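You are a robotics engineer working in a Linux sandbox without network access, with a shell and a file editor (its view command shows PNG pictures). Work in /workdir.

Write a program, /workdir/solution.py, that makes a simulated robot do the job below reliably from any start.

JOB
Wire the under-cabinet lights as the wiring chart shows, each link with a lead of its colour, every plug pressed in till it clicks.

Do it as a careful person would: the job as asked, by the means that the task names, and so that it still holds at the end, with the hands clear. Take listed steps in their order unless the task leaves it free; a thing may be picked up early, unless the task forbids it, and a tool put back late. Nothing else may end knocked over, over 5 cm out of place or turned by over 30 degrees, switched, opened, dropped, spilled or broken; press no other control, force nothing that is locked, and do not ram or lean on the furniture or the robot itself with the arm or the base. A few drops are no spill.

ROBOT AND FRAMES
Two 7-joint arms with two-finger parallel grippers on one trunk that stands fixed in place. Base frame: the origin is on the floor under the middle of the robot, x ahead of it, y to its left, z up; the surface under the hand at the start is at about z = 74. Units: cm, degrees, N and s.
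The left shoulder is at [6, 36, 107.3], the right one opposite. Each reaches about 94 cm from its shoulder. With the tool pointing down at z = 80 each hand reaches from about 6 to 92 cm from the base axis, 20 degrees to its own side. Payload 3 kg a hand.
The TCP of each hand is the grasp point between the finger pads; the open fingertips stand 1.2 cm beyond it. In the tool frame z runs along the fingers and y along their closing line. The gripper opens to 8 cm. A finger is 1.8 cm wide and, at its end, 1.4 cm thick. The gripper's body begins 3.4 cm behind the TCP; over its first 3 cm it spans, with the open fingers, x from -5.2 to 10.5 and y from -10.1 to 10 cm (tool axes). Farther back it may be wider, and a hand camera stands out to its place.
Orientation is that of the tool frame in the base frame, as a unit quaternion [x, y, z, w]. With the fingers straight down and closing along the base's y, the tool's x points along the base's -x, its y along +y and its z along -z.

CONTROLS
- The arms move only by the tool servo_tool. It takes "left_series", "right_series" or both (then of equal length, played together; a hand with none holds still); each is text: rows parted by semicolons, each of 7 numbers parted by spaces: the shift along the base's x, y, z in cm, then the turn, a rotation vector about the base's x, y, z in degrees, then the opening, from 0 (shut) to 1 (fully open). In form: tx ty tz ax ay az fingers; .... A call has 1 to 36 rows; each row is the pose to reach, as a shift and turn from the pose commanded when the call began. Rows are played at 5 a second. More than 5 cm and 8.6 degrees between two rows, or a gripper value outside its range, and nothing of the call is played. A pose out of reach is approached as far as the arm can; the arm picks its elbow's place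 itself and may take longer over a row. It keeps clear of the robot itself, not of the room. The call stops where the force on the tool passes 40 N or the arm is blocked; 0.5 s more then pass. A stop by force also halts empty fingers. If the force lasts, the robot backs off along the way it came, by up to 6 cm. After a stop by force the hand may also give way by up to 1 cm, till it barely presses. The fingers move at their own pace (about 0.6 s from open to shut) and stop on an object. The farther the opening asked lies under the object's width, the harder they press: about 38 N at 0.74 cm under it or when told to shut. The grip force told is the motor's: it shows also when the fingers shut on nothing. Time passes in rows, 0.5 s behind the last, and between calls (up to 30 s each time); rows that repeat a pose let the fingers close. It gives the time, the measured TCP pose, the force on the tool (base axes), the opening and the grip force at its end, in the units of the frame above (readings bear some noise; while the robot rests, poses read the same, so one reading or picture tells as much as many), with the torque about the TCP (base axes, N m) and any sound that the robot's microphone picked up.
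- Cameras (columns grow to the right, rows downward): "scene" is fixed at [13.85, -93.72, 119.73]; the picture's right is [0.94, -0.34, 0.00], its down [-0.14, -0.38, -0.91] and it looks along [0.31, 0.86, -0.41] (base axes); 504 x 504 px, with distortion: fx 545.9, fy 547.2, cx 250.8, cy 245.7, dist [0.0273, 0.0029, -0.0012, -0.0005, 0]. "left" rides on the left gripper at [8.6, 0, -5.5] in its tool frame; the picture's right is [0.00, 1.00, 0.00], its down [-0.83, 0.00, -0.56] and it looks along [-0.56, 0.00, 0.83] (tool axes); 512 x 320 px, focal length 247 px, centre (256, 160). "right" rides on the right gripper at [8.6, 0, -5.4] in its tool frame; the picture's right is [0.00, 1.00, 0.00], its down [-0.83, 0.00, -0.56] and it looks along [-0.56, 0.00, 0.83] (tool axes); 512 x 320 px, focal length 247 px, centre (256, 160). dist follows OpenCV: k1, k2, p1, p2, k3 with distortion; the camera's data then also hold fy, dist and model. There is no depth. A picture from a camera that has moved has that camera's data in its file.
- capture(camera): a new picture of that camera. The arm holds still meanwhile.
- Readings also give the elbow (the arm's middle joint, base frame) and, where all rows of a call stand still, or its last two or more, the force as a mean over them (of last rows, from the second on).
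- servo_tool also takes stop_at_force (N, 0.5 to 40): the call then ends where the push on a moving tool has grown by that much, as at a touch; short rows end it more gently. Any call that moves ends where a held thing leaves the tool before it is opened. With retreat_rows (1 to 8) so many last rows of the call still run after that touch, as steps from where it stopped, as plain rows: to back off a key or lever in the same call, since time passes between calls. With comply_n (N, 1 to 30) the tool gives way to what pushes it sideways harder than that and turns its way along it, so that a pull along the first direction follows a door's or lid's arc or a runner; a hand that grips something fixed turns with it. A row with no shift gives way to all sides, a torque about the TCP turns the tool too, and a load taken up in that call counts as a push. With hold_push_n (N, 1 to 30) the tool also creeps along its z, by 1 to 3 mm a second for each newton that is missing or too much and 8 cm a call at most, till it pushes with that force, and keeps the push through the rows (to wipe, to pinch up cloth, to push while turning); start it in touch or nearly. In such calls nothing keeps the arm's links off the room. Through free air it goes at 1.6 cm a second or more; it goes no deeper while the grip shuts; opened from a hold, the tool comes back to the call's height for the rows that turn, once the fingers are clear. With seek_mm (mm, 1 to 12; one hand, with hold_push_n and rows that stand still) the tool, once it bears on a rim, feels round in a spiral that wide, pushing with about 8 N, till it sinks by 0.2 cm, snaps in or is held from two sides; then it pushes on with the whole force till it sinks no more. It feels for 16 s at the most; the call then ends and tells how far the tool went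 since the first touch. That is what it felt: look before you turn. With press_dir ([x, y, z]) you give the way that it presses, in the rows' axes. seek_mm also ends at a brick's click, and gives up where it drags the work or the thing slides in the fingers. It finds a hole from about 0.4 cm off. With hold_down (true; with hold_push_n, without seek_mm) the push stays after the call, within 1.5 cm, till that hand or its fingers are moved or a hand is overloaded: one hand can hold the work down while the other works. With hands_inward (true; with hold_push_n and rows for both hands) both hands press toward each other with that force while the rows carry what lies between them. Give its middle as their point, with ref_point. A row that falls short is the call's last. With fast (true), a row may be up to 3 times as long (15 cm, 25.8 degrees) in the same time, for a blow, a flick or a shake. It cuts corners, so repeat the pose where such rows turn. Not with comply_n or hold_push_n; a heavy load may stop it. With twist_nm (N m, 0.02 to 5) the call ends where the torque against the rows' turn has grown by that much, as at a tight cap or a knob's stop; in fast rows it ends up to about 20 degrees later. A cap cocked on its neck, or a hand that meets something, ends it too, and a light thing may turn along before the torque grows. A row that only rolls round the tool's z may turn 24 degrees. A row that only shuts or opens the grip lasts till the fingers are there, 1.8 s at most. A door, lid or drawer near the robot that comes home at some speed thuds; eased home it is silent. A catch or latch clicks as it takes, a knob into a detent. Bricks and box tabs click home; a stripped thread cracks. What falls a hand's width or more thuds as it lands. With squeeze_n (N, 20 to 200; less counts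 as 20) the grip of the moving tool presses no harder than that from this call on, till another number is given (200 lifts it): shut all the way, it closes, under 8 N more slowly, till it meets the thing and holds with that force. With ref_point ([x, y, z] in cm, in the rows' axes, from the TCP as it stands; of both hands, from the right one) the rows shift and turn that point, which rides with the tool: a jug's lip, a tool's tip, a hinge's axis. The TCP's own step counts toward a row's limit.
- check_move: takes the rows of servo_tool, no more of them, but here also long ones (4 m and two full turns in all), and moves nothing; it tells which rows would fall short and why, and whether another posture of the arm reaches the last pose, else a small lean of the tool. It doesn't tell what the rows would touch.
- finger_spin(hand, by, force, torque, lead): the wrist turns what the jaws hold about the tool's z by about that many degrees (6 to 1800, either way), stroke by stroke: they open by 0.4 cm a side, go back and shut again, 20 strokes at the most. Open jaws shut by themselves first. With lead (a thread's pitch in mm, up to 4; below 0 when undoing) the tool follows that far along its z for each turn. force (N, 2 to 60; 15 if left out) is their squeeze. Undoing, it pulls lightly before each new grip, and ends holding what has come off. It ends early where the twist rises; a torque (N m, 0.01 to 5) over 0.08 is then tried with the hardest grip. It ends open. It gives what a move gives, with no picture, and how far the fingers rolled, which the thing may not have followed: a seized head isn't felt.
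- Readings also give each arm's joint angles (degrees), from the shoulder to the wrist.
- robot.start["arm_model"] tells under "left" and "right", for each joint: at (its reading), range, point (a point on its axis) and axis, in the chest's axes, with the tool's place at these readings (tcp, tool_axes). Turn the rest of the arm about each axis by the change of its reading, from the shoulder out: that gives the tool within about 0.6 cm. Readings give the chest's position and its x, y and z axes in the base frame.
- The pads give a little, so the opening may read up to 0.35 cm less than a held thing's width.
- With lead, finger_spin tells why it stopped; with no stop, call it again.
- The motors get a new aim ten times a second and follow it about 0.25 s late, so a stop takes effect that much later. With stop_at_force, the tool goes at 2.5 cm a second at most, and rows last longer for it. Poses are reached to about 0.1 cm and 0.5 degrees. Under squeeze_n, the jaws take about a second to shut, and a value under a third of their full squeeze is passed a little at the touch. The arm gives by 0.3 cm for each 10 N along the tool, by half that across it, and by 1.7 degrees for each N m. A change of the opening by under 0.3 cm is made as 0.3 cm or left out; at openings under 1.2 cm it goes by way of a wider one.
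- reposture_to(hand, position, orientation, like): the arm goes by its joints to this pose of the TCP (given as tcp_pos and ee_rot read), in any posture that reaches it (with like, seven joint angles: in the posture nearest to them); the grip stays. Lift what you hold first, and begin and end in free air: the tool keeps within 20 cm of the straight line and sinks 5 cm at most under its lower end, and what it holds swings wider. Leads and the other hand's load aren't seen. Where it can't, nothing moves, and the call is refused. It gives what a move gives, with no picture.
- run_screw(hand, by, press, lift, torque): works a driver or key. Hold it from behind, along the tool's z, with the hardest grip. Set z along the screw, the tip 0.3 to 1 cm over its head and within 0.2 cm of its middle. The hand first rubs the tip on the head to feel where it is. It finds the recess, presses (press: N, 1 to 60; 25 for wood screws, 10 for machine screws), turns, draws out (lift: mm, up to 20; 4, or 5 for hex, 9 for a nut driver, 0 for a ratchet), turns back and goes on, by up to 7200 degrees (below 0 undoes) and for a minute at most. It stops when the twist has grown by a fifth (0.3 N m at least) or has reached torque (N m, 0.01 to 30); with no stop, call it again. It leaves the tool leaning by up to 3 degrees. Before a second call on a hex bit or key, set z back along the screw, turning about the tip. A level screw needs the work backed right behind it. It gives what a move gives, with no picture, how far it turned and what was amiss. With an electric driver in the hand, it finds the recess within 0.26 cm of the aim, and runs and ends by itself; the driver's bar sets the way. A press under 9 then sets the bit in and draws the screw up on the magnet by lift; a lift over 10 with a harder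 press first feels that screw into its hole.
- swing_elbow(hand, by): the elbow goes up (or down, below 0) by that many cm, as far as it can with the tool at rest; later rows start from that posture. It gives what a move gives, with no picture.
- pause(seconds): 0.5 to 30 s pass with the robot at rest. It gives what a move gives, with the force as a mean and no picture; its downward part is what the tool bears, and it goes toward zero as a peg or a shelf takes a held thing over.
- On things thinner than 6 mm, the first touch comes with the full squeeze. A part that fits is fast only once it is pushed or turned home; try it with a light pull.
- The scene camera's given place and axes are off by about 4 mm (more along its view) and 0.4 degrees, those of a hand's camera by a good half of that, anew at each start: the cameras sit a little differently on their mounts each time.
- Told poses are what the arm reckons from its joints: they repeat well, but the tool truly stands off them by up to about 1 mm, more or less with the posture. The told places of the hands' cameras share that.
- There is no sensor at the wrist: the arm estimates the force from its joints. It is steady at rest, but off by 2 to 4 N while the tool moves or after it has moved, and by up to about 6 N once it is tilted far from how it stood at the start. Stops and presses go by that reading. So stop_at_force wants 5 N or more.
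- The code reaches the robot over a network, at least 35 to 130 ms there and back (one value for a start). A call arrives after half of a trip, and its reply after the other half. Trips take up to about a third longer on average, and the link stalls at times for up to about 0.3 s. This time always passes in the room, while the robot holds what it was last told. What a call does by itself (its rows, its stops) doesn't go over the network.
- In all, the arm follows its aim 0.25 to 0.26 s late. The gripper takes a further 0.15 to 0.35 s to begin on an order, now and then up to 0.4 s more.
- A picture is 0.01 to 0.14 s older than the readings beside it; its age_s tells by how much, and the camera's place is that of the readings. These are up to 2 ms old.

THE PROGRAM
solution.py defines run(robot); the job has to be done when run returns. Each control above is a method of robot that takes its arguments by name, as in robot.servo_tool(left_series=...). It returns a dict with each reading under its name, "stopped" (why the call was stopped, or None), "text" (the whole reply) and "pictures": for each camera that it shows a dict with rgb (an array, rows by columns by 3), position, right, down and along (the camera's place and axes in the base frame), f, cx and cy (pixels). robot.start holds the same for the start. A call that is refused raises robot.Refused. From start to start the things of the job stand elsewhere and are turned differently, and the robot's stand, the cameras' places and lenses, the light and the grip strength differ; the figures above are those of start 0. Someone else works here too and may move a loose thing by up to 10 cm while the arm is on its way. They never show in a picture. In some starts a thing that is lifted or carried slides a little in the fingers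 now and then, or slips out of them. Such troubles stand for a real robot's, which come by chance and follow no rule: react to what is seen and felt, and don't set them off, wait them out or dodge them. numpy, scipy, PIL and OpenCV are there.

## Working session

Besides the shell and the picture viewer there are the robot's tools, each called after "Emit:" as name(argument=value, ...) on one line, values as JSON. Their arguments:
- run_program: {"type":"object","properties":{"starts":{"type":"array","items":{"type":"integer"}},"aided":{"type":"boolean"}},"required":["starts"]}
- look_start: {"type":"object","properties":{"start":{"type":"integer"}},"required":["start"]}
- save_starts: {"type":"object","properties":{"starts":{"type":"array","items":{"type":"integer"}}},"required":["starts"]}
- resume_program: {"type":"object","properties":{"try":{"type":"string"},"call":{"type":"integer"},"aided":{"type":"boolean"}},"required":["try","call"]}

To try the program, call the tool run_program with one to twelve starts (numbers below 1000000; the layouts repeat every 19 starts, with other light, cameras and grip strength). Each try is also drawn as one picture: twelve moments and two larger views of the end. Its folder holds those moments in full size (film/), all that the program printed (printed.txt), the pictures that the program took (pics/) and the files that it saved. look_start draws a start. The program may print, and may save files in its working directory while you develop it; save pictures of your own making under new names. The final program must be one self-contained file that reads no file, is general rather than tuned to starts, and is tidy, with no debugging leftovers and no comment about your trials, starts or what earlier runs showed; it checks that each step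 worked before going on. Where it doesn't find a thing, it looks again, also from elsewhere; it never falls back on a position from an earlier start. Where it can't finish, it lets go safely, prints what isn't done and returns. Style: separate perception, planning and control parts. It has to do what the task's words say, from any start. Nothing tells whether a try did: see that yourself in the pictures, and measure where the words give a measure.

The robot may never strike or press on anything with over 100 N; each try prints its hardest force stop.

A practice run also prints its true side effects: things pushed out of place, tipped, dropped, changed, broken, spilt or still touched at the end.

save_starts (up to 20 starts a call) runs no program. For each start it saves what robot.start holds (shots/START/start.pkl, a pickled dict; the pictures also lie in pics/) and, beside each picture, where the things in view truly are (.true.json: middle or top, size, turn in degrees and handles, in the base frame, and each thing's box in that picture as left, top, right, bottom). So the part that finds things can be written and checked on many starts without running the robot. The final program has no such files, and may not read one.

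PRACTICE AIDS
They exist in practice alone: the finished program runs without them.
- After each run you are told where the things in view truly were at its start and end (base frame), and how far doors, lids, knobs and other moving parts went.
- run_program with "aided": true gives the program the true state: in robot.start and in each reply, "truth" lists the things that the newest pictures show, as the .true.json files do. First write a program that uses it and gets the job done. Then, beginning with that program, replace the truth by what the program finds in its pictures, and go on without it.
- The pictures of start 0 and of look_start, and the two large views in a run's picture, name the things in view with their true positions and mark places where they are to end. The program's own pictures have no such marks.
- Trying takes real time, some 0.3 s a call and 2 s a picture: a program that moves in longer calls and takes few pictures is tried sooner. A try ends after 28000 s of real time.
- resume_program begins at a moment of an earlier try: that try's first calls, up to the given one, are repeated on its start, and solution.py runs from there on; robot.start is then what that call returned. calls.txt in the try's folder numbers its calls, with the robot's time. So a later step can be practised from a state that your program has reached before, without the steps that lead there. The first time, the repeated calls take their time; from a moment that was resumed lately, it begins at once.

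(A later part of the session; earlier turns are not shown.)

```bash
cd /workdir && cat dev/p3_control.py && cat dev/p4_job.py
```

```text
# ======================================================================================================
# Control
# ======================================================================================================

class Setback(Exception):
    """A step did not work out."""


class Rig:
    """The robot's controls, in terms of poses, with its newest readings."""

    def __init__(self, robot):
        self.robot, self.readings = robot, dict(robot.start)
        self.mounts = {hand: np.zeros(6) for hand in HANDS}
        self.opening = {hand: FULL_WIDTH for hand in HANDS}
        self.sounds = []

    def call(self, control, **arguments):
        try:
            reply = getattr(self.robot, control)(**arguments)
        except self.robot.Refused as refusal:
            raise Setback(f"{control} was refused: {refusal}") from None
        self.readings.update(reply)
        self.sounds += [sound for line in reply["text"].splitlines() if line.startswith("heard")
                        for sound in re.findall("snap|pop", line)]
        return reply

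    def pose(self, hand):
        return make_pose(self.readings[hand + "_tcp_pos"],
                         Rotation.from_quat(self.readings[hand + "_ee_rot"]).as_matrix())

    def joints(self, hand):
        return self.readings[hand + "_joint angles"]

    def width(self, hand):
        return self.readings[hand + "_gripper_width"]

    def holds_plug(self, hand):
        return self.opening[hand] == 0 and 1.0 < self.width(hand) < 1.55

    def arms(self):
        chest = make_pose(self.readings["chest position"], np.array(self.readings["chest axes"]).T)
        return {hand: Arm(self.robot.start["arm_model"][hand], chest, SIDE[hand]) for hand in HANDS}

    def view(self, hand):
        picture = self.call("capture", camera=hand)["pictures"][hand]
        return View(picture, hand, self.pose(hand), self.width(hand), self.mounts[hand])

    def series(self, hand, poses):
        """The rows that lead the hand through poses, as an argument of servo_tool."""
        start, poses = self.pose(hand), np.array(poses)
        rows = np.c_[poses[:, :3, 3] - start[:3, 3], rotation_vector(poses[:, :3, :3] @ start[:3, :3].T),
                     np.full(len(poses), self.opening[hand] / FULL_WIDTH)]
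        return {hand + "_series": ";".join(" ".join(f"{value:.3f}" for value in row) for row in rows)}

    def in_reach(self, hand, poses):
        """Whether the arm can follow a path from where it stands."""
        poses = subdivide([self.pose(hand), *poses], 40.0, 50.0)
        return "every row is in reach" in self.call("check_move", **self.series(hand, poses))["text"]

    def follow(self, hand, poses, step=4.0, angle=7.5, **options):
        """Move through poses. Gives why the move was stopped, or None."""
        rows = subdivide([self.pose(hand), *poses], step, angle)
        while rows:
            turned = pose_gap(self.pose(hand), np.array(rows[:36]))[1]
            count = max(1, int(np.argmax(np.r_[turned, 180] > 150)))
            part, rows = subdivide([self.pose(hand), rows[0]], 4.8, 8.3) + rows[1:count], rows[count:]
            part, rows = part[:36], part[36:] + rows
            stopped = self.call("servo_tool", **self.series(hand, part), **options)["stopped"]
            if stopped:
                return stopped
        return None

    def go(self, hand, poses, **options):
        """Move through poses, which must succeed."""
        stopped = self.follow(hand, poses, **options)
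        distance, angle = pose_gap(self.pose(hand), poses[-1])
        if stopped or distance > 1.0 or angle > 4.0:
            raise Setback(f"the {hand} hand did not arrive: {stopped or 'it fell short'}")

    def stay(self, hand, rows, **options):
        return self.call("servo_tool", **self.series(hand, [self.pose(hand)] * rows), **options)["stopped"]

    def set_fingers(self, hand, width):
        self.opening[hand] = width
        self.stay(hand, 4)

    def reposture(self, hand, pose, joints):
        self.call("reposture_to", hand=hand, position=pose[:3, 3].tolist(),
                  orientation=Rotation.from_matrix(pose[:3, :3]).as_quat().tolist(), like=list(map(float, joints)))
        if pose_gap(self.pose(hand), pose)[0] > 1.5:
            raise Setback(f"the {hand} arm did not reach its new posture")


# ======================================================================================================
# The job
# ======================================================================================================

def note(*words):
    pass


class Wiring:
    """Finds the board and the leads, and plugs one lead after the other in."""

    TRIES_IN_A_ROW, ROUNDS = 5, 3

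    def __init__(self, robot):
        self.rig = Rig(robot)
        self.planner = Planner(self.rig.arms())
        self.board = None
        self.loose = []         # plugs last seen lying on the table
        self.seated = {}        # socket -> plug
        self.parked = set()
        self.pops = 0           # how many plugs were heard to come out when the sockets were last looked at

    # ------------------------------------------------------------------------------------ getting about

    def obstacles(self, without=(), cords=()):
        pairs = [(self.seated[a], self.seated[b]) for _, a, b in LINKS if {a, b} <= set(self.seated)]
        loose = [plug for plug in self.loose if all(plug.gap(other) > 1.2 for other in without)]
        return Obstacles(self.board, self.seated.values(), loose,
                         [cord_between(*pair) for pair in pairs + pair_up(loose)] + list(cords))

    def rise(self, hand):
        """Up to where the arm may swing freely."""
        pose = self.rig.pose(hand)
        if pose[2, 3] < GATE_Z - 3:
            self.rig.follow(hand, [at_height(pose, max(pose[2, 3], LOOSE_CARRY_Z)), gate_over(pose)])
        if self.rig.pose(hand)[2, 3] < LOOSE_CARRY_Z - 1:
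            raise Setback(f"the {hand} hand cannot rise")

    def park(self, hand):
        if hand not in self.parked:
            self.rise(hand)
            place = make_pose([32.0, 62.0 * SIDE[hand], GATE_Z + 6], turn("z", 45 * SIDE[hand]) @ DOWN)
            self.rig.reposture(hand, place, [-45.0, -25.0, 0.0, 140.0, 0.0, 60.0, 0.0])
            self.parked.add(hand)

    def enter(self, entry, path, obstacles):
        """Bring a hand to its gate, with the other one out of the way. Tells whether it can follow a path from there."""
        rig, hand = self.rig, entry.hand
        self.park(HANDS[1 - HANDS.index(hand)])
        self.rise(hand)
        self.parked.discard(hand)
        try:
            rig.reposture(hand, entry.gate, entry.joints)
        except Setback:
            return False
        rig.opening[hand] = FULL_WIDTH
        return self.planner.can_follow(hand, rig.joints(hand), [entry.gate, *path], obstacles) and rig.in_reach(hand, path)

    def look(self, poses, hands=HANDS):
        """Pictures from those of the viewpoints that are in reach."""
        obstacles, views = self.obstacles(), []
        for entry in self.planner.tours(sorted(hands, key=self.parked.__contains__), poses, obstacles):
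            if self.enter(entry, poses, obstacles):
                for pose in poses:
                    self.rig.go(entry.hand, [pose])
                    views.append(self.rig.view(entry.hand))
                return views
        half = len(poses) // 2
        return self.look(poses[:half], hands) + self.look(poses[half:], hands) if half else []

    # ------------------------------------------------------------------------------------ finding things

    def locate_board(self):
        """Find the board, fit it to its sockets with both hands' cameras, and note the leads before it."""
        self.park("left")
        views = []
        for y in (0.0, -22.0, 22.0):
            self.rise("right")
            self.rig.go("right", [make_pose([42.0, y, GATE_Z], turn("y", -10) @ DOWN)])
            views.append(self.rig.view("right"))
            self.board = find_board(views)
            if self.board:
                break
        else:
            raise Setback("the board is not to be seen")
        at, views = self.board.point, []
        for hand, middle, end in (("right", -14.0, -27.0), ("left", 4.0, 15.0)):
            side = SIDE[hand]
            views += self.look([viewpoint(at((7, middle, 4)), -35 * side, 60, 22),
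                                viewpoint(at((8, middle + 4 * side, 4)), 0, 80, 23),
                                viewpoint(at((7, end, 4)), 35 * side, 62, 21)] + self.table_viewpoints(side), [hand])
        self.board, holes = refine_board(self.board, views, self.rig.mounts)
        note("board", self.board.place, len(holes), len(set(holes)), self.rig.mounts)
        if len(set(holes)) < 5:
            raise Setback("the sockets are not where the board's shape puts them")
        self.note_loose(views)

    def table_viewpoints(self, side):
        return [viewpoint(self.board.point((-14, y * side, 0)), 0, elevation, 34) for y, elevation in ((33, 82), (11, 70))]

    def board_viewpoints(self, side):
        return [viewpoint(self.board.point((5, y * side, 5)), azimuth * side, elevation, 27)
                for y, azimuth, elevation in ((27, 25, 42), (20, -25, 50), (3, 20, 38))]

    def note_loose(self, views):
        low, high = self.board.point((-36, -52, 0)), self.board.point((-0.5, 52, 0))
        self.loose = [plug for colour in COLOURS for plug in find_plugs(views, self.board, colour, low, high, True)
                      if plug.score > 0.68]
        note("loose", [(p.colour, p.centre[:2].round(1).tolist(), round(float(p.score), 2)) for p in self.loose])

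    def survey(self):
        views = [view for side in (-1, 1) for view in self.look(self.table_viewpoints(side))]
        self.note_loose(views)
        return views

    def free_plugs(self, views, colour, low, high):
        """The plugs of a colour within a box, in any pose, that are not in a socket."""
        low = np.r_[low[:2], self.board.place[2] + 0.4]
        plugs = [plug for plug in find_plugs(views, self.board, colour, low, high, False)
                 if plug.score > 0.62 and all(plug.gap(other) > 1.0 for other in self.seated.values())]
        plugs = [refine_plug(views, self.board, plug, False) for plug in plugs[:8]]
        note("free", [(to_inner(self.board.pose, [p.centre])[0].round(1).tolist(), p.axis.round(2).tolist(), round(p.roll), round(p.score, 2)) for p in plugs])
        return [plug for plug in plugs if plug.score > 0.68]

    def look_around(self, colour, target, lift):
        """The free plugs of a colour around a place, and the pictures that show them."""
        bearing = self.planner.variety * self.planner.random.uniform(-10, 10)
        views = self.look([viewpoint(target, azimuth + bearing, elevation, distance + lift) for azimuth, elevation, distance in
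                           ((-50, 52, 23), (0, 45, 22), (50, 52, 23), (0, 80, 26))])
        return self.free_plugs(views, colour, target - [14, 16, 0], target + [14, 16, 8]), views

    def find_tethered(self, colour, socket):
        """The free plug of the lead whose other plug sits in this socket, or None."""
        for offset, lift in (((-6.0, 0.0, -2.5), 0.0), ((2.0, 0.0, 0.0), 4.0)):
            plugs, views = self.look_around(colour, self.board.point(np.add(SOCKETS[socket], offset)), lift)
            others = [plug for lead in pair_up(plugs) for plug in lead if plug.lying] + self.loose
            plugs = [plug for plug in plugs if plug.gap(self.seated[socket]) < CORD_LENGTH
                     and all(other.colour != colour or plug.gap(other) > 1.5 for other in others)]
            if plugs:
                return max(plugs, key=lambda plug: plug.score - 0.3 * plug.axis[2]), views
        return None, []

    def find_loose(self, colour, socket, afresh):
        """Plugs of a loose lead of this colour, each facing its lead's other plug, and pictures that show them."""
        views = self.survey() if afresh else []
        leads = [lead for lead in pair_up(self.loose) if lead[0].colour == colour]
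        if leads and (not afresh or self.planner.random.random() < 0.7):
            distances = [np.linalg.norm(lead[0].centre + lead[1].centre - 2 * self.board.socket(socket)) / 2
                         + 10 * self.planner.variety * self.planner.random.random() for lead in leads]
            one, other = leads[np.argmin(distances)]
            return [one.facing(other.centre), other.facing(one.centre)], []
        views += [view for side in (-1, 1) for view in self.look(self.board_viewpoints(side))]
        for guess in self.free_plugs(views, colour, self.board.point((-36, -52, 0)), self.board.point((20, 52, 10)))[:3]:
            plugs, views = self.look_around(colour, guess.centre, 4.0 * (guess.centre[0] > self.board.place[0]))
            plugs = sorted(plugs, key=guess.gap)[:2]
            if plugs:
                return [plug.facing(other.centre) for plug, other in zip(plugs, plugs[::-1])], views
        raise Setback(f"no loose {colour} lead is to be seen")

    def inspect(self):
        """Look at the sockets, and forget the plugs that are not in them."""
        views = [view for side in (-1, 1) for view in self.look(self.board_viewpoints(side))]
        self.pops = self.rig.sounds.count("pop")
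        for socket, plug in list(self.seated.items()):
            score, seen_from = plug_scores(views, self.board, plug.colour, plug.centre, plug.axis)
            note("inspect", socket, round(float(score), 2), round(float(seen_from), 1), refine_plug(views, self.board, plug, False).centre - plug.centre)
            if score < 0.2 and seen_from > 1:
                del self.seated[socket]

    # ------------------------------------------------------------------------------------ handling a plug

    def approach(self, transfers, obstacles):
        """Bring a hand over its plug, in the first way that the arm can follow."""
        for transfer in transfers[:8]:
            if self.enter(transfer.entry, [transfer.hover, transfer.frame @ transfer.grip, *transfer.carry], obstacles):
                note("transfer", transfer.entry.hand, round(transfer.entry.cost, 2), "slant", round(np.degrees(np.arctan2(-transfer.grip[0, 2], transfer.grip[2, 2]))), "offset", transfer.grip[0, 3], "droll", round(float(np.degrees(np.arccos(np.clip(transfer.frame[:3, 1] @ transfer.plug.frame()[:3, 1], -1, 1))))), "grasp z", transfer.hover[:3, 2].round(2), "end z", transfer.carry[-1][:3, 2].round(2), len(transfers))
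                self.rig.go(transfer.entry.hand, [transfer.hover])
                return transfer
        raise Setback("no way is found to bring the plug to its socket")

    def aim(self, transfer, views):
        """The plug's frame after a last look from the hand that is to take it."""
        plug, newest = transfer.plug, self.rig.view(transfer.entry.hand)
        seen = refine_plug(views + [newest], self.board, plug, plug.lying)
        score, seen_from = plug_scores([newest], self.board, seen.colour, seen.centre, seen.axis)
        note("hover", seen.centre - plug.centre, seen.axis - plug.axis, round(seen.score, 2), round(float(score), 2), round(float(seen_from), 2))
        note_truth(seen)
        if score < 0.45 and (seen_from > 0.6 or not views):
            raise Setback("the plug is no longer where it was")
        closing = unit(transfer.frame[:3, 1] - seen.axis * (transfer.frame[:3, 1] @ seen.axis))
        return make_pose(seen.at(0), np.c_[np.cross(closing, seen.axis), closing, seen.axis])

    def grasp(self, hand, frame, grip):
        rig = self.rig
        rig.opening[hand] = APPROACH_WIDTH
        rig.go(hand, [backed_off(frame, frame @ grip, distance) for distance in (6.0, 3.0)], step=2.0)
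        rig.follow(hand, [frame @ grip], step=0.5, stop_at_force=8)
        if pose_gap(rig.pose(hand), frame @ grip)[0] > 0.6:
            raise Setback("something is in the fingers' way")
        rig.set_fingers(hand, 0.0)
        if not rig.holds_plug(hand):
            raise Setback("the fingers missed the plug")

    def carry(self, hand, way):
        rig = self.rig
        rig.go(hand, way[1:], step=2.5)
        if not rig.holds_plug(hand):
            raise Setback("the plug slipped out of the fingers")

    def press_home(self, hand, grip, obstacles):
        """Feel for the socket under the held plug and press the plug in till it clicks."""
        rig, snaps = self.rig, self.rig.sounds.count("snap")
        over = rig.pose(hand)
        outward = (over @ np.linalg.inv(grip))[:3, 0]
        down = dict(press_dir=[0, 0, -1])

        def clicked():
            if not rig.holds_plug(hand):
                raise Setback("the plug slipped out of the fingers")
            return rig.sounds.count("snap") > snaps

        for offset in (0.0, 0.7, -0.7):
            if offset:
                rig.go(hand, [at_height(rig.pose(hand), over[2, 3]), shifted(over, offset * outward)], step=1.0)
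            felt = rig.stay(hand, 3, hold_push_n=25, seek_mm=6, **down) or ""
            note("seek", offset, (rig.pose(hand)[:3, 3] - over[:3, 3]).round(2), "radial", round((rig.pose(hand)[:3, 3] - over[:3, 3]) @ outward, 2), rig.sounds.count("snap") > snaps)
            if clicked():
                return
            if "sank" in felt:
                # A plug that sits askew in the fingers jams; rocking about its tip sets it upright.
                tilt, toward = 0.0, np.copysign(1.0, (rig.pose(hand)[:3, 3] - over[:3, 3]) @ outward)
                for angle in toward * np.array([5, 10, 15, -5, -10, -15, 0]):
                    pose = rocked(rig.pose(hand), grip, angle - tilt)
                    if self.planner.can_follow(hand, rig.joints(hand), [rig.pose(hand), pose], obstacles):
                        rig.follow(hand, [pose, pose, pose], angle=2.0, hold_push_n=25 if angle else 30, **down)
                        tilt = angle
                        note("rock", angle, rig.sounds.count("snap") > snaps)
                        if clicked():
                            return
        raise Setback("the plug does not go home")

    def put_back(self, hand, way):
        """Carry a held plug back along the way that it came."""
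        way = subdivide(way, 2.0, 6.0)
        distance, angle = pose_gap(self.rig.pose(hand), np.array(way))
        back = way[np.argmin(distance + angle / 10)::-1]
        if len(back) < 3 or not self.rig.follow(hand, back[:-2], step=2.5):
            self.rig.follow(hand, back[-2:], step=0.5, stop_at_force=8)

    def let_go(self, hand, grip):
        rig = self.rig
        rig.set_fingers(hand, max(RELEASE_WIDTH, rig.width(hand) + 0.6))
        pose = rig.pose(hand)
        frame = pose @ np.linalg.inv(grip)
        rig.follow(hand, [backed_off(frame, pose, 2.0), backed_off(frame, pose, 6.0)], step=1.5, stop_at_force=12)
        self.rise(hand)

    def plug_in(self, transfers, views, socket):
        """Take a plug to a socket and press it in. If that fails, the plug is put back and the hand is clear."""
        obstacles = self.obstacles()
        transfer = self.approach(transfers, obstacles)
        hand, frame, way = transfer.entry.hand, self.aim(transfer, views), []
        try:
            self.grasp(hand, frame, transfer.grip)
            way = [self.rig.pose(hand), shifted(self.rig.pose(hand), 2.0 * UP), *transfer.carry[1:]]
            self.carry(hand, way)
            dev_view(self.rig, hand)
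            self.press_home(hand, transfer.grip, obstacles)
            self.seated[socket] = self.board.seated_plug(transfer.plug.colour, socket, transfer.roll)
        except Setback:
            if way and self.rig.holds_plug(hand):
                self.put_back(hand, way)
            raise
        finally:
            self.let_go(hand, transfer.grip)

    # ------------------------------------------------------------------------------------ the links

    def begin_lead(self, plugs, views, socket):
        """Bring one of these plugs of a loose lead into a socket."""
        transfers = []
        for plug in plugs:
            obstacles = self.obstacles(without=[plug])
            transfers += self.planner.transfers(plug, socket, obstacles, self.obstacles(without=plugs), False)
        self.plug_in(cheapest_first(transfers), views, socket)
        self.loose = [plug for plug in self.loose if all(plug.gap(taken) > 1.5 for taken in plugs)]

    def finish_lead(self, colour, taken, empty):
        """Bring the free plug of a half-done link into its socket, or lay the lead out anew where that can't be done."""
        plug, views = self.find_tethered(colour, taken)
        transfers = []
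        if plug:
            note_truth(plug)
            own_cord = cord_between(self.seated[taken], plug)[:-2]
            transfers = self.planner.transfers(plug, empty, self.obstacles([plug], [own_cord]), self.obstacles(), True)
        if transfers:
            self.plug_in(transfers, views, empty)
        else:
            raise Setback("no tethered plug")

    def advance(self, link, afresh):
        """Do the next step of a link."""
        colour, first, second = link
        note("=====", link, afresh)
        if first in self.seated:
            self.finish_lead(colour, first, second)
        elif second in self.seated:
            self.finish_lead(colour, second, first)
        else:
            self.begin_lead(*self.find_loose(colour, first, afresh), first)

    def open_links(self):
        return [link for link in LINKS if not set(link[1:]) <= set(self.seated)]

    def wire(self, link):
        failures = 0
        while link in self.open_links() and failures < self.TRIES_IN_A_ROW:
            self.planner.variety = 0.4 * failures
            try:
                self.advance(link, failures > 0)
                if self.rig.sounds.count("pop") > self.pops:
                    self.inspect()
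            except Setback as setback:
                failures += 1
                print(f"{link[0]} lead, {link[1]} to {link[2]}: {setback}")
                note("SETBACK", setback)
                dev_scene(self.rig)

    def work(self):
        try:
            self.locate_board()
            for _ in range(self.ROUNDS):
                for link in self.open_links():
                    self.wire(link)
                self.inspect()
                if not self.open_links():
                    break
        except Setback as setback:
            print(setback)
        for hand in HANDS:
            try:
                self.park(hand)
            except Setback as setback:
                print(setback)
        for colour, first, second in self.open_links():
            print(f"Not done: the {colour} link between {first} and {second}.")


def run(robot):
    Wiring(robot).work()
```

```bash
cd /workdir && for f in dev/build.py dev/hook.py dev/load.py dev/rec.py dev/st.py dev/tr.py dev/vv.py dev/base0.py; do echo "--- $f"; cat $f; done; ls runs runs/010* | head -60
```

```text
--- dev/build.py
import sys,glob
s=''.join(open(f).read() for f in sorted(glob.glob('/workdir/dev/p[0-9]_*.py')))
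if 'final' not in sys.argv:
    s+='\n'+open('/workdir/dev/rec.py').read()+open('/workdir/dev/hook.py').read()
    for a in sys.argv[1:]: s+='\n'+(open(a).read() if a.endswith('.py') else a)+'\n'
open('/workdir/solution.py','w').write(s); compile(s,'solution.py','exec'); print(len(s.split('\n')),'lines')
--- dev/hook.py
_run=run
def run(robot):
    global note,note_truth,dev_view,dev_scene
    np.set_printoptions(precision=2,suppress=True,linewidth=250)
    rec=Rec(robot); note=rec.note
    def note_truth(p):
        T=[t for t in (rec.truth or []) if 'plug' in t['name']]
        if T:
            t=min(T,key=lambda t:np.linalg.norm(p.at(2.4)-t['centre']))
            note('truth',t['name'],t['centre'],'yaw',t.get('yaw'),'tilt',t.get('tilt'),'| err',p.at(2.4)-t['centre'],'mine az %.0f tilt %.0f'%(np.degrees(np.arctan2(p.axis[1],p.axis[0])),np.degrees(np.arccos(-p.axis[2]))))
    def dev_view(rig,h): rig.view(h)
    def dev_scene(rig): rig.call('capture',camera='scene')
    try: _run(rec)
    except Exception:
        import traceback; note(traceback.format_exc()); print(traceback.format_exc()[-600:])
    finally: rec.save()
--- dev/load.py
import sys,glob,pickle,json,numpy as np,cv2,time
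np.set_printoptions(precision=2,suppress=True,linewidth=200)
for f in sorted(glob.glob('/workdir/dev/p[0-9]_*.py')): exec(compile(open(f).read(),f,'exec'))
def oldview(e,mounts):
    tag,h,p,st=e
    T=make_pose(st[h+'_tcp_pos'],Rotation.from_quat(st[h+'_ee_rot']).as_matrix())
    return View(p,h,T,st[h+'_gripper_width'],mounts[h])
def mont(ims, cols):
    h=max(i.shape[0] for i in ims); w=max(i.shape[1] for i in ims)
    M=np.zeros(((len(ims)+cols-1)//cols*h,cols*w,3),np.uint8)
    for k,i in enumerate(ims): M[(k//cols)*h:(k//cols)*h+i.shape[0],(k%cols)*w:(k%cols)*w+i.shape[1]]=i
    return M
def draw(v,plugs=(),board=None,txt='',sc=1,base=None):
    im=np.ascontiguousarray((v.rgb if base is None else base)[:,:,::-1]).copy()
    if sc!=1: im=cv2.resize(im,None,fx=sc,fy=sc,interpolation=cv2.INTER_CUBIC)
    P=lambda X: tuple(int(round(c)) for c in (v.project(X)[0]+.5)*sc-.5)
    if board is not None:
        for n in SOCKETS: cv2.circle(im,P(board.socket(n)),1,(0,255,0),-1)
    for p in plugs:
        cv2.line(im,P(p.at(0)),P(p.at(4.8)),(0,200,0),1); cv2.circle(im,P(p.at(0)),2,(255,0,255),-1)
        cv2.circle(im,P(p.at(1)),1,(0,255,255),-1);cv2.circle(im,P(p.at(3.6)),1,(0,255,255),-1)
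    im=np.ascontiguousarray(im[::-1,::-1]); cv2.putText(im,txt,(5,im.shape[0]-8),0,0.5,(0,255,255),1); return im
def loadlog(run):
    L=pickle.load(open(f'/workdir/runs/{run}/log.pkl','rb'))
    for e in L:
        if isinstance(e[2]['rgb'],bytes): e[2]['rgb']=cv2.imdecode(np.frombuffer(e[2]['rgb'],'u1'),1)
    return L
--- dev/rec.py
# ---- development recorder (never part of the final program)
import pickle as _pk, time as _tm
class Rec:
    def __init__(s,robot):
        s._r=robot; s.start=robot.start; s.Refused=robot.Refused; s.log=[]; s.f=open('trace.txt','w'); s.t0=_tm.time(); s.truth=robot.start.get('truth'); s.n=0; s.st={k:v for k,v in robot.start.items() if k not in('pictures','text','arm_model')}
    def note(s,*a): print(*a,file=s.f,flush=True)
    def __getattr__(s,name):
        fn=getattr(s._r,name)
        def call(**kw):
            short={k:(('%d rows'%(v.count(';')+1)) if k.endswith('_series') else (np.round(v,1).tolist() if isinstance(v,list) else v)) for k,v in kw.items()}
            try: o=fn(**kw)
            except s.Refused as e:
                s.note('  REFUSED',name,short,e); raise
            s.n+=1; s.st.update({k:v for k,v in o.items() if k not in('pictures','text','truth')})
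            h=kw.get('hand') or kw.get('camera') or ('left' if 'left_series' in kw else 'right')
            if o.get('truth'): s.truth=o['truth']
            extra=[l for l in o['text'].split('\n') if l.startswith(('heard','the ')) or name=='check_move']
            if name=='check_move': s.note('  %d'%s.n,name,short,o['text'][:300].replace('\n',' | '))
            elif name=='capture': s.note('  %d'%s.n,name,h,'#%d'%len(s.log))
            else: s.note('  %d'%s.n,name,short,'t=%.0f/%.0f'%(o['time_s'],_tm.time()-s.t0),o.get(h+'_tcp_pos'),'w',o.get(h+'_gripper_width'),'F',o.get(h+'_contact_force'),'q',np.round(o.get(h+'_joint angles',[0])).astype(int).tolist(),'STOP '+o['stopped'] if o.get('stopped') else '',*extra)
            if name=='capture':
                p=dict(o['pictures'][kw['camera']]); 
                s.log.append((str(s.n),kw['camera'],p,dict(s.st,truth=o.get('truth'))))
            return o
        return call
    def save(s):
        for e in s.log:
            if not isinstance(e[2]['rgb'],bytes): e[2]['rgb']=cv2.imencode('.png',np.asarray(e[2]['rgb']))[1].tobytes()
        _pk.dump(s.log,open('log.pkl','wb'))
--- dev/st.py
import sys,re,glob,pickle,numpy as np
from scipy.spatial.transform import Rotation
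rows=[]
for d in sorted(glob.glob(f'/workdir/runs/{sys.argv[1]}_start*')):
    L=pickle.load(open(d+'/log.pkl','rb')); cur=None; prev=''; teth=False
    for l in open(d+'/trace.txt'):
        if l.startswith('====='): link=l; teth=False
        if l.startswith('free'): teth=True
        m=re.match(r'transfer (\w+) (\S+) slant (\S+) offset (\S+) droll (\S+)',l)
        if m: cur=dict(run=d.split('start')[-1],link=re.findall("'(.*?)'",link),teth=teth,hand=m[1],cost=float(m[2]),slant=int(m[3]),off=float(m[4]),droll=int(m[5]),w=None,tilt=None,res='',n=0,err=''); rows.append(cur)
        if cur is not None:
            c=re.match(r'  (\d+) ',l)
            if c and not cur['n']: cur['n']=int(c[1])
            if l.startswith('truth') and not cur['err']: cur['err']=re.sub(r'.*yaw (\S+) tilt (\S+) \| err (\[.*\]) mine az (\S+) tilt (\S+)\n',r't\2/\5',l)
            if "stop_at_force': 8" in prev and "4 rows'}" in l and cur['w'] is None: cur['w']=float(re.search(r' w (\S+)',l)[1])
            c=re.search(r'capture (left|right) #(\d+)',l)
            if c and cur['w'] and 1<cur['w'] and cur['tilt'] is None and not cur['res']:
                st=L[int(c[2])][3]; tcp=np.array(st[c[1]+'_tcp_pos'])
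                T=[t for t in st['truth'] or [] if 'plug' in t['name'] and np.linalg.norm(t['centre']-tcp)<2.5]
                cur['tilt']=T[0].get('tilt',0) if T else -1
                if T:
                    R=Rotation.from_quat(st[c[1]+'_ee_rot']).as_matrix(); x=np.cross(R[:,1],[0,0,-1.]); e=np.array(T[0]['centre'])-tcp
                    cur['e']='dx %.2f dz %.2f'%(e@x+cur['off'],e[2]+0.7)
            if l.startswith(('seek','rock')): cur['res']+=l[0].upper() if 'True' in l else l[0]
            if l.startswith('SETBACK'): cur['res']+=' '+l[8:40].strip(); cur=None
            elif l.startswith('====='): cur=None
        prev=l
for r in sorted(rows,key=lambda r:(r['teth'],r['slant'])):
    if len(sys.argv)>2 and not eval(sys.argv[2],r): continue
    print('T' if r['teth'] else 'L',r['run'],r['n'],r['link'][1],r['hand'][0],'%.1f'%r['cost'],'sl',r['slant'],r['off'],'dr',r['droll'],r['err'],'w',r['w'],'tilt',r['tilt'],r.get('e',''),r['res'])
--- dev/tr.py
import sys,re
# compact trace: python dev/tr.py RUN [from_call] [to_call]
lo=int(sys.argv[2]) if len(sys.argv)>2 else 0; hi=int(sys.argv[3]) if len(sys.argv)>3 else 1e9
n=0; cap=None; prev=''
for l in open(f'/workdir/runs/{sys.argv[1]}/trace.txt'):
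    l=l.rstrip(); m=re.match(r'  (\d+) ',l)
    if m: n=int(m.group(1))
    c=re.search(r'capture \w+ #(\d+)',l)
    if c: cap=c.group(1)
    if lo<=n<=hi:
        if not m:
            if not l.startswith(('inspect','loose')) or 'all' in sys.argv: print(f'[{n} #{cap}]',l[:230])
        elif "stop_at_force': 8" in prev and "4 rows'}" in l: print(f'[{n}] closed w',re.search(r' w (\S+)',l).group(1))
        elif ('STOP' in l and 'seek_mm' not in l) or 'leant' in l or 'pop' in l or 'thud' in l or 'fall short' in l: print(f'[{n}]',re.sub(r'; the commanded.*?one','',l[l.find('STOP') if 'STOP' in l else l.find('}'):])[:170])
    prev=l
--- dev/vv.py
exec(open('/workdir/dev/load.py').read())
L=loadlog(sys.argv[1]); idx=[i for i in eval(sys.argv[2]) if i<len(L)]; sc=float(sys.argv[4]) if len(sys.argv)>4 else 1
ims=[]
for i in idx:
    im=L[i][2]['rgb'][:,:,::-1]
    im=np.ascontiguousarray(im if L[i][1]=='scene' else im[::-1,::-1]); im=cv2.resize(im,None,fx=sc,fy=sc,interpolation=cv2.INTER_AREA if sc<1 else cv2.INTER_CUBIC)
    cv2.putText(im,f'#{i} {L[i][1][0]} c{L[i][0]}',(4,im.shape[0]-6),0,0.5,(0,255,255),1); ims.append(im)
cv2.imwrite('/workdir/tmp/v.png',mont(ims,int(sys.argv[3]) if len(sys.argv)>3 else 4)); print(len(L))
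--- dev/base0.py
import numpy as np, pickle, time
from scipy.spatial.transform import Rotation as Rot
DOWN=np.array([[-1,0,0],[0,1,0],[0,0,-1.]])
def Rz(d): return Rot.from_euler('z',d,degrees=True).as_matrix()
def Ry(d): return Rot.from_euler('y',d,degrees=True).as_matrix()
def Rx(d): return Rot.from_euler('x',d,degrees=True).as_matrix()
class B:
    def __init__(s,robot):
        s.r=robot; s.st=dict(robot.start); s.log=[]; s.open={h:min(1,s.st[h+'_gripper_width']/8) for h in('left','right')}
    def upd(s,o):
        s.st.update({k:v for k,v in o.items()}); return o
    def pose(s,h):
        return np.array(s.st[h+'_tcp_pos'],float),Rot.from_quat(s.st[h+'_ee_rot']).as_matrix()
    def rows(s,h,p,R,op,n=None,step=4.0,ang=7.5):
        p0,R0=s.pose(h); d=np.array(p)-p0; rv=Rot.from_matrix(R@R0.T).as_rotvec(degrees=True)
        if n is None: n=int(max(1,np.ceil(np.linalg.norm(d)/step),np.ceil(np.linalg.norm(rv)/ang)))
        return n,';'.join(' '.join('%.3f'%v for v in [*(d*k/n),*(rv*k/n),op]) for k in range(1,n+1))
    def move(s,tg,step=4.0,ang=7.5,**kw):
        n=max(s.rows(h,*t[:2],1,None,step,ang)[0] for h,t in tg.items()); a={}
        for h,t in tg.items():
            if len(t)>2: s.open[h]=t[2]
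            a[h+'_series']=s.rows(h,t[0],t[1],s.open[h],n)[1]
        t0=time.time(); o=s.upd(s.r.servo_tool(**a,**kw))
        print('move',n,'rows', 'stopped',o['stopped'],'t',o['time_s'],'pics',list(o.get('pictures',{})))
        for h,t in tg.items():
            p,R=s.pose(h); print('   ',h,p,'err',np.round(p-t[0],2),round(np.degrees(Rot.from_matrix(R@t[1].T).magnitude()),2),'F',o.get(h+'_contact_force'),'w',o.get(h+'_gripper_width'),'q',o.get(h+'_joint angles'))
        return o
    def cap(s,c,tag=''):
        o=s.upd(s.r.capture(camera=c)); s.log.append((tag,c,o['pictures'][c],{k:v for k,v in s.st.items() if k!='pictures'})); return o['pictures'][c]
    def save(s): pickle.dump(s.log,open('log.pkl','wb'))
def frame(z,x):
    z=np.array(z,float);z/=np.linalg.norm(z);x=np.array(x,float);x=x-z*(x@z);x/=np.linalg.norm(x);return np.c_[x,np.cross(z,x),z]
def repost(b,h,p,R,like=None):
    kw={} if like is None else {'like':list(like)}
    try:
        o=b.upd(b.r.reposture_to(hand=h,position=[float(v) for v in p],orientation=[float(v) for v in Rot.from_matrix(R).as_quat()],**kw))
        print('repost',h,o['stopped'],o[h+'_tcp_pos'],o[h+'_joint angles'],o['time_s'])
        return True
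    except b.r.Refused as e:
        print('refused',e); return False
def pickR(a,theta):
    a=np.array([a[0],a[1],0.]);a/=np.linalg.norm(a);t=np.radians(theta)
    return frame(a*np.sin(t)-np.array([0,0,1])*np.cos(t),a)
def insR(yaw,phi):
    return Rz(yaw)@Ry(-phi)@DOWN
def tr(o,name=None):
    for t in o.get('truth',[]):
        if name is None or name in t['name']: print('   T',{k:v for k,v in t.items() if k not in('size',)})
def roll(b,h,deg,shift=(0,0,0)):
    p,R0=b.pose(h); n=int(np.ceil(abs(deg)/8)); rv=R0[:,2]*deg; s=np.array(shift,float)
    o=b.upd(b.r.servo_tool(**{h+'_series':';'.join('%f %f %f %f %f %f %f'%(*(s*k/n),*(rv*k/n),b.open[h]) for k in range(1,n+1))}))
    print('roll',o['stopped'],o[h+'_joint angles']); return o
def still(b,h,n=3,**kw):
    o=b.upd(b.r.servo_tool(**{h+'_series':';'.join(['0 0 0 0 0 0 %f'%b.open[h]]*n)},**kw)); return o
def brief(o,h):
    print('\n'.join(l for l in o['text'].split('\n') if not l.startswith(('left' if h=='right' else 'right','chest'))))
runs:
002_start0
003_start0
004_start0
005_start0
006_start0
007_start0
007_start1
007_start2
007_start3
007_start4
007_start5
007_start6
007_start7
007_start8
007_start9
008_start0
009_start0
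010_start19
010_start20
010_start22
010_start23
010_start25
010_start29

runs/010_start19:
calls.txt
film
film.png
log.pkl
pics
printed.txt
solution.py
trace.txt

runs/010_start20:
calls.txt
film
film.png
log.pkl
pics
printed.txt
solution.py
trace.txt

runs/010_start22:
calls.txt
film
film.png
log.pkl
pics
printed.txt
solution.py
trace.txt

runs/010_start23:
calls.txt
film
film.png
log.pkl
```

```bash
cd /workdir && cat tmp/t9.py tmp/t3.py; python dev/st.py 010 "True" | head -90
```

```text
exec(open('/workdir/dev/load.py').read())
pl=Planner({}); b=Board(0,0,74,0)
seated={}
for col,a,c in LINKS:
    seated[a]=b.seated_plug(col,a)
    for s,others in ((a,[v for k,v in seated.items() if k!=a]),(c,list(seated.values()))):
        ob=Obstacles(b,others); print(s)
        for sl in (22,28,34,40,50,-34,-50,-60,-72):
            if s==a and sl not in (40,50,-60): continue
            if s==c and SOCKETS[c][0]<5 and sl not in(40,50,-60): continue
            rolls=np.arange(0,360,10.); fr=b.seated_plug(col,s).frame()@make_pose(np.zeros(3),turn('z',rolls))
            fr=shifted(fr,0*UP); home=fr@grip_pose(sl,0.9); cl=ob.clearance(home,RELEASE_WIDTH)
            az=np.degrees(np.arctan2(-home[:,1,2],-home[:,0,2]))%360; o=np.argsort(az.round()%360)
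            print('  %4d '%sl+''.join(' ' if x<0.2 else str(min(9,int(x*5))) for x in cl[o])+'|')
    seated[c]=b.seated_plug(col,c)
print('       back     left     front    right')
exec(open('/workdir/dev/load.py').read())
s=pickle.load(open('shots/0/start.pkl','rb'))
chest=make_pose(s['chest position'],np.array(s['chest axes']).T)
arms={h:Arm(s['arm_model'][h],chest,SIDE[h]) for h in HANDS}
pl=Planner(arms)
def show(T,n=2):
    for x in T[:n]: print('     ',x.entry.hand,'%.2f'%x.entry.cost,x.entry.joints.round(),'slant %.0f'%np.degrees(np.arctan2(-x.grip[0, 2], x.grip[2, 2])),x.grip[0,3],'grasp z',x.hover[:3,2],'end z',x.carry[-1][:3,2],'arch',b.seated_plug('w','hub 2',x.roll).frame()[:3,1])
for bx,by in ((49.8,-9.2),(65,-4),(50,11)):
    b=Board(bx,by,74,0); seated={}
    for (col,a,c),(px,py,an) in zip(LINKS,[(-10,4,-31),(-6,-8,0),(-7,-35,-10),(-12,14,-5),(-13,34,36),(-4,-22,5)]):
        ax=turn('z',an)@[1,0,0]; p=Plug(col,b.point((px,py,.65)),ax); q=Plug(col,p.centre+4.5*np.cross(UP,ax),ax)
        cords=[cord_between(seated[u],seated[v]) for _,u,v in LINKS if u in seated and v in seated]
        t=time.time(); T=[]
        for u,v in((p,q),(q,p)): T+=pl.transfers(u.facing(v.centre),a,Obstacles(b,seated.values(),[v],cords),Obstacles(b,seated.values(),[],cords),False)
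        T.sort(key=lambda x:x.entry.cost); print(bx,by,a,len(T),'%.1fs'%(time.time()-t)); show(T,1)
        seated[a]=b.seated_plug(col,a,T[0].roll); sg=np.sign(seated[a].frame()[1,1])
        f=Plug(col,b.socket(a)+[-6.3,5*sg,0],unit([-.53,-.53*sg,-.66]),30*sg); f.centre[2]=75.6
        t=time.time(); T=pl.transfers(f,c,Obstacles(b,seated.values(),[],cords+[cord_between(seated[a],f)[:-2]]),Obstacles(b,seated.values(),[],cords),True)
        print('  ',c,len(T),'%.1fs'%(time.time()-t)); show(T,1); seated[c]=b.seated_plug(col,c)
L 19 208 hub 3 r 14.1 sl -75 -0.93 dr 0 t90/90 w 1.2 tilt 1 dx 0.11 dz -0.14 S
L 19 289 driver OUT r 2.7 sl -65 -0.93 dr 0 t90/90 w 1.2 tilt 0 dx 0.07 dz -0.17 S
L 20 73 hub 1 r 3.6 sl -65 -0.93 dr 0 t90/90 w 1.22 tilt 0 dx 0.11 dz -0.17 S
L 20 198 hub 3 l 2.5 sl -65 -0.93 dr 180 t90/90 w 1.22 tilt 0 dx 0.03 dz -0.07 S
L 22 360 driver OUT l 3.6 sl -65 -0.93 dr 180 t90/90 w 1.22 tilt 1 dx 0.07 dz 0.02 S
L 25 249 hub 3 l 2.6 sl -65 -0.93 dr 180 t90/90 w 1.22 tilt 1 dx 0.00 dz -0.10 S
L 29 110 hub 1 r 2.7 sl -65 -0.93 dr 0 t90/90 w 1.19 tilt 0 dx 0.27 dz -0.15 S
L 19 33 hub 2 l 2.3 sl -58 -0.93 dr 180 t90/90 w 1.2 tilt 1 dx 0.16 dz -0.09 S
L 19 113 hub 1 r 2.4 sl -58 -0.93 dr 0 t90/90 w 1.2 tilt 0 dx 0.10 dz -0.20 S
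L 19 248 dimmer OUT r 3.0 sl -58 -0.93 dr 0 t90/90 w 1.2 tilt 1 dx 0.07 dz -0.24 S
L 22 36 hub 2 l 2.3 sl -58 -0.93 dr 180 t90/90 w 1.22 tilt 1 dx 0.07 dz -0.09 S
L 22 153 hub 1 r 2.4 sl -58 -0.93 dr 0 t90/90 w 1.25 tilt 0 dx -0.09 dz -0.10 S
L 22 280 hub 3 l 3.0 sl -58 -0.93 dr 180 t90/90 w 1.25 tilt 3 dx 0.06 dz 0.15 S
L 23 79 hub 1 r 2.3 sl -58 -0.93 dr 0 t90/90 w 1.22 tilt 1 dx 0.05 dz -0.04 S
L 23 159 dimmer OUT r 3.1 sl -58 -0.93 dr 0 t90/90 w 1.24 tilt 1 dx -0.01 dz -0.13 S
L 25 37 hub 2 r 2.4 sl -58 -0.93 dr 0 t90/90 w 1.2 tilt 0 dx 0.05 dz -0.29 S
L 25 145 hub 1 r 2.3 sl -58 -0.93 dr 0 t90/90 w 1.22 tilt 0 dx 0.02 dz -0.31 S
L 25 354 dimmer OUT r 3.5 sl -58 -0.93 dr 0 t90/90 w 1.2 tilt 0 dx 0.09 dz -0.38 S
L 25 503 corner IN r 2.6 sl -58 -0.93 dr 0 t3/90 w 1.2 tilt -1  S
L 29 35 hub 2 l 2.3 sl -58 -0.93 dr 180 t90/90 w 1.22 tilt 3 dx 0.06 dz -0.11 S
L 29 235 hub 3 l 2.3 sl -58 -0.93 dr 180 t90/90 w 1.19 tilt 1 dx 0.13 dz -0.10 S
L 29 276 dimmer OUT r 3.3 sl -58 -0.93 dr 0 t90/90 w 1.19 tilt 0 dx 0.17 dz -0.35 S
L 20 34 hub 2 l 2.0 sl 40 0.93 dr 0 t90/90 w 1.22 tilt 1 dx -0.11 dz -0.08 S
L 20 259 dimmer OUT r 2.7 sl 40 0.93 dr 0 t90/90 w 1.22 tilt 0 dx -0.09 dz -0.11 S
L 20 306 driver OUT l 3.9 sl 40 0.93 dr 0 t90/90 w 1.22 tilt 1 dx -0.12 dz -0.32 S
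L 20 385 corner IN l 2.3 sl 40 0.93 dr 180 t0/90 w 1.25 tilt -1  S
L 22 321 dimmer OUT r 2.3 sl 40 0.93 dr 0 t90/90 w 1.25 tilt 3 dx 0.03 dz -0.12 S
L 23 37 hub 2 r 2.3 sl 40 0.93 dr 0 t90/90 w 1.24 tilt 0 dx -0.02 dz 0.08 S
L 23 243 corner IN r 3.1 sl 40 0.93 dr 0 t4/90 w 1.24 tilt -1  S
L 29 481 corner IN r 2.7 sl 40 0.93 dr 0 t59/90 w 1.22 tilt -1  S
L 19 353 corner IN l 3.0 sl 46 0.93 dr 180 t2/90 w 1.23 tilt -1  S
L 22 439 corner IN r 2.4 sl 46 0.93 dr 0 t0/90 w 1.25 tilt -1  S
L 23 119 hub 3 r 3.6 sl 46 0.93 dr 0 t90/90 w 1.24 tilt 0 dx -0.07 dz 0.02 S
L 23 202 driver OUT l 3.1 sl 46 0.93 dr 0 t90/90 w 1.24 tilt 1 dx -0.02 dz -0.04 S
L 29 323 driver OUT r 4.5 sl 46 0.93 dr 0 t75/90 w None tilt None   the plug is no longer where it w
T 22 423 driver OUT l 4.2 sl -72 -0.9 dr 90 t28/32 w 1.25 tilt 2 dx -0.18 dz -0.21 S
T 29 303 dimmer OUT r 3.9 sl -72 -0.9 dr 15 t84/81 w 1.19 tilt 15 dx 0.14 dz -0.46 srrrR
T 29 375 driver OUT l 3.1 sl -72 -0.9 dr 180 t75/72 w 1.19 tilt 7 dx 0.06 dz -0.28 S
T 20 286 dimmer OUT r 2.8 sl -60 -0.9 dr 15 t47/48 w 1.25 tilt 1 dx 0.01 dz -0.07 S
T 22 347 dimmer OUT l 2.7 sl -60 -0.9 dr 15 t50/51 w 1.25 tilt 1 dx 0.12 dz -0.18 S
T 23 227 driver OUT l 3.5 sl -60 -0.3 dr 0 t51/51 w 1.28 tilt 5 dx -0.67 dz -0.90 sS
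T 25 297 hub 3 r 3.0 sl -60 -0.9 dr 60 t50/51 w 1.63 tilt None   the fingers missed the plug
T 25 341 hub 3 r 3.4 sl -60 -0.9 dr 60 t51/50 w 1.22 tilt 1 dx -0.04 dz -0.14 S
T 25 275 hub 3 r 2.2 sl -50 -0.9 dr 15 t52/48 w 1.68 tilt None   the fingers missed the plug
T 25 319 hub 3 r 3.3 sl -50 -0.9 dr 60 t50/51 w 1.68 tilt None   the fingers missed the plug
T 19 58 hub 2 l 3.3 sl -42 -0.9 dr 0 t43/43 w 1.23 tilt 7 dx -0.96 dz -0.99 sssrrrrrrr the plug does not go home
T 19 336 driver OUT r 2.9 sl -42 -0.9 dr 75 t48/42 w 1.23 tilt 10 dx -0.29 dz -0.11 sR
T 20 98 hub 1 r 3.3 sl -42 -0.9 dr 75 t47/46 w 1.67 tilt None   the fingers missed the plug
T 20 120 hub 1 r 4.1 sl -42 -0.9 dr 60 t51/50 w 1.71 tilt None   the fingers missed the plug
T 20 142 hub 1 r 3.8 sl -42 -0.9 dr 75 t50/49 w 1.67 tilt None   the fingers missed the plug
T 20 186 hub 1 r 4.2 sl -42 -0.9 dr 60 t51/50 w 1.71 tilt None   the fingers missed the plug
T 20 330 driver OUT l 3.4 sl -42 -0.9 dr 15 t47/45 w 1.22 tilt 20 dx 0.20 dz -0.41 sss the plug does not go home
T 22 125 hub 2 l 8.6 sl -42 -0.9 dr 45 t59/58 w 1.7 tilt None   the fingers missed the plug
T 22 200 hub 1 r 4.0 sl -42 -0.9 dr 60 t56/54 w 1.73 tilt None   the fingers missed the plug
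T 22 244 hub 1 r 4.6 sl -42 -0.9 dr 60 t57/56 w 1.73 tilt None   the fingers missed the plug
T 22 266 hub 1 r 4.2 sl -42 -0.9 dr 60 t56/54 w 1.73 tilt None   the fingers missed the plug
T 23 63 hub 2 l 3.8 sl -42 -0.9 dr 15 t50/50 w 1.24 tilt 2 dx -0.29 dz -0.58 S
T 23 104 hub 1 r 3.9 sl -42 -0.9 dr 90 t50/50 w 1.24 tilt 4 dx -0.68 dz -0.73 S
T 25 63 hub 2 l 4.3 sl -42 -0.9 dr 75 t50/53 w 1.68 tilt None   the fingers missed the plug
T 25 85 hub 2 l 7.5 sl -42 -0.9 dr 45 t60/59 w 1.68 tilt None   the fingers missed the plug
T 25 107 hub 2 l 3.5 sl -42 -0.9 dr 75 t50/50 w 0.0 tilt None   the fingers missed the plug
T 25 170 hub 1 r 4.7 sl -42 -0.9 dr 75 t47/46 w 3.38 tilt None   something is in the fingers' way
T 25 235 hub 1 r 2.0 sl -42 -0.9 dr 0 t35/35 w 1.22 tilt 2 dx -0.07 dz -0.31 S
T 29 135 hub 1 r 3.9 sl -42 -0.9 dr 90 t50/47 w 1.69 tilt None   the fingers missed the plug
T 29 179 hub 1 r 4.7 sl -42 -0.9 dr 60 t55/55 w 1.73 tilt None   the fingers missed the plug
T 29 201 hub 1 r 5.3 sl -42 -0.9 dr 60 t55/54 w 1.73 tilt None   the fingers missed the plug
T 29 223 hub 1 r 5.5 sl -42 -0.9 dr 60 t55/54 w 1.73 tilt None   the fingers missed the plug
T 19 96 hub 2 l 3.4 sl -34 -0.9 dr 30 t38/37 w 1.23 tilt 1 dx -0.00 dz -0.07 sR
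T 19 139 hub 1 l 3.1 sl -34 -0.9 dr 90 t50/46 w 1.23 tilt 12 dx -0.95 dz -0.91 sssrrrrrrr the plug does not go home
T 19 314 driver OUT r 1.9 sl -34 -0.9 dr 0 t42/36 w 1.65 tilt None   the fingers missed the plug
T 20 59 hub 2 l 2.6 sl -34 -0.9 dr 15 t44/44 w 1.25 tilt 1 dx 0.09 dz -0.09 S
T 20 164 hub 1 r 4.7 sl -34 -0.9 dr 60 t52/51 w 1.75 tilt None   the fingers missed the plug
T 20 454 hub 1 l 3.9 sl -34 -0.9 dr 15 t44/44 w 1.25 tilt 6 dx -0.71 dz -0.82 ssrrrrrrR
T 22 61 hub 2 l 3.5 sl -34 -0.9 dr 0 t49/49 w 1.7 tilt None   the fingers missed the plug
T 22 104 hub 2 l 4.5 sl -34 -0.9 dr 75 t52/52 w 3.3 tilt None   something is in the fingers' way
T 22 178 hub 1 r 2.7 sl -34 -0.9 dr 90 t49/48 w 1.66 tilt None   the fingers missed the plug
T 22 385 driver OUT l 3.3 sl -34 -0.9 dr 30 t39/33 w 1.25 tilt 14 dx -0.86 dz -0.46 sssrrrrrrr the plug does not go home
T 25 651 hub 2 l 3.7 sl -34 -0.3 dr 75 t0/12 w None tilt None   the plug is no longer where it w
T 25 859 hub 2 l 3.5 sl -34 -0.3 dr 75 t0/14 w None tilt None   the plug is no longer where it w
T 25 888 hub 2 r 3.6 sl -34 -0.3 dr 150 t1/9 w None tilt None   the plug is no longer where it w
T 29 157 hub 1 r 2.9 sl -34 -0.9 dr 75 t50/49 w 1.73 tilt None   the fingers missed the plug
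T 19 177 hub 1 l 3.1 sl 34 0.9 dr 165 t27/27 w 1.23 tilt 1 dx -0.08 dz -0.20 S
T 22 83 hub 2 l 4.3 sl 34 0.9 dr 165 t52/53 w 3.3 tilt None   something is in the fingers' way
T 22 222 hub 1 r 4.9 sl 34 0.9 dr 120 t55/56 w 1.73 tilt None   the fingers missed the plug
T 22 543 hub 2 l 4.7 sl 34 0.9 dr 135 t52/53 w 1.73 tilt None   the fingers missed the plug
T 22 566 hub 2 r 5.1 sl 34 0.9 dr 135 t54/55 w 1.73 tilt None   the fingers missed the plug
T 22 588 hub 2 r 5.9 sl 34 0.9 dr 120 t54/55 w 1.66 tilt None   the fingers missed the plug
T 22 610 hub 2 r 6.1 sl 34 0.9 dr 120 t54/55 w 1.66 tilt None   the fingers missed the plug
T 22 632 hub 2 r 5.8 sl 34 0.9 dr 120 t54/54 w 1.66 tilt None   the fingers missed the plug
T 22 654 hub 1 r 4.7 sl 34 0.9 dr 120 t54/54 w 1.66 tilt None   the fingers missed the plugException ignored on flushing sys.stdout:
BrokenPipeError: [Errno 32] Broken pipe
```

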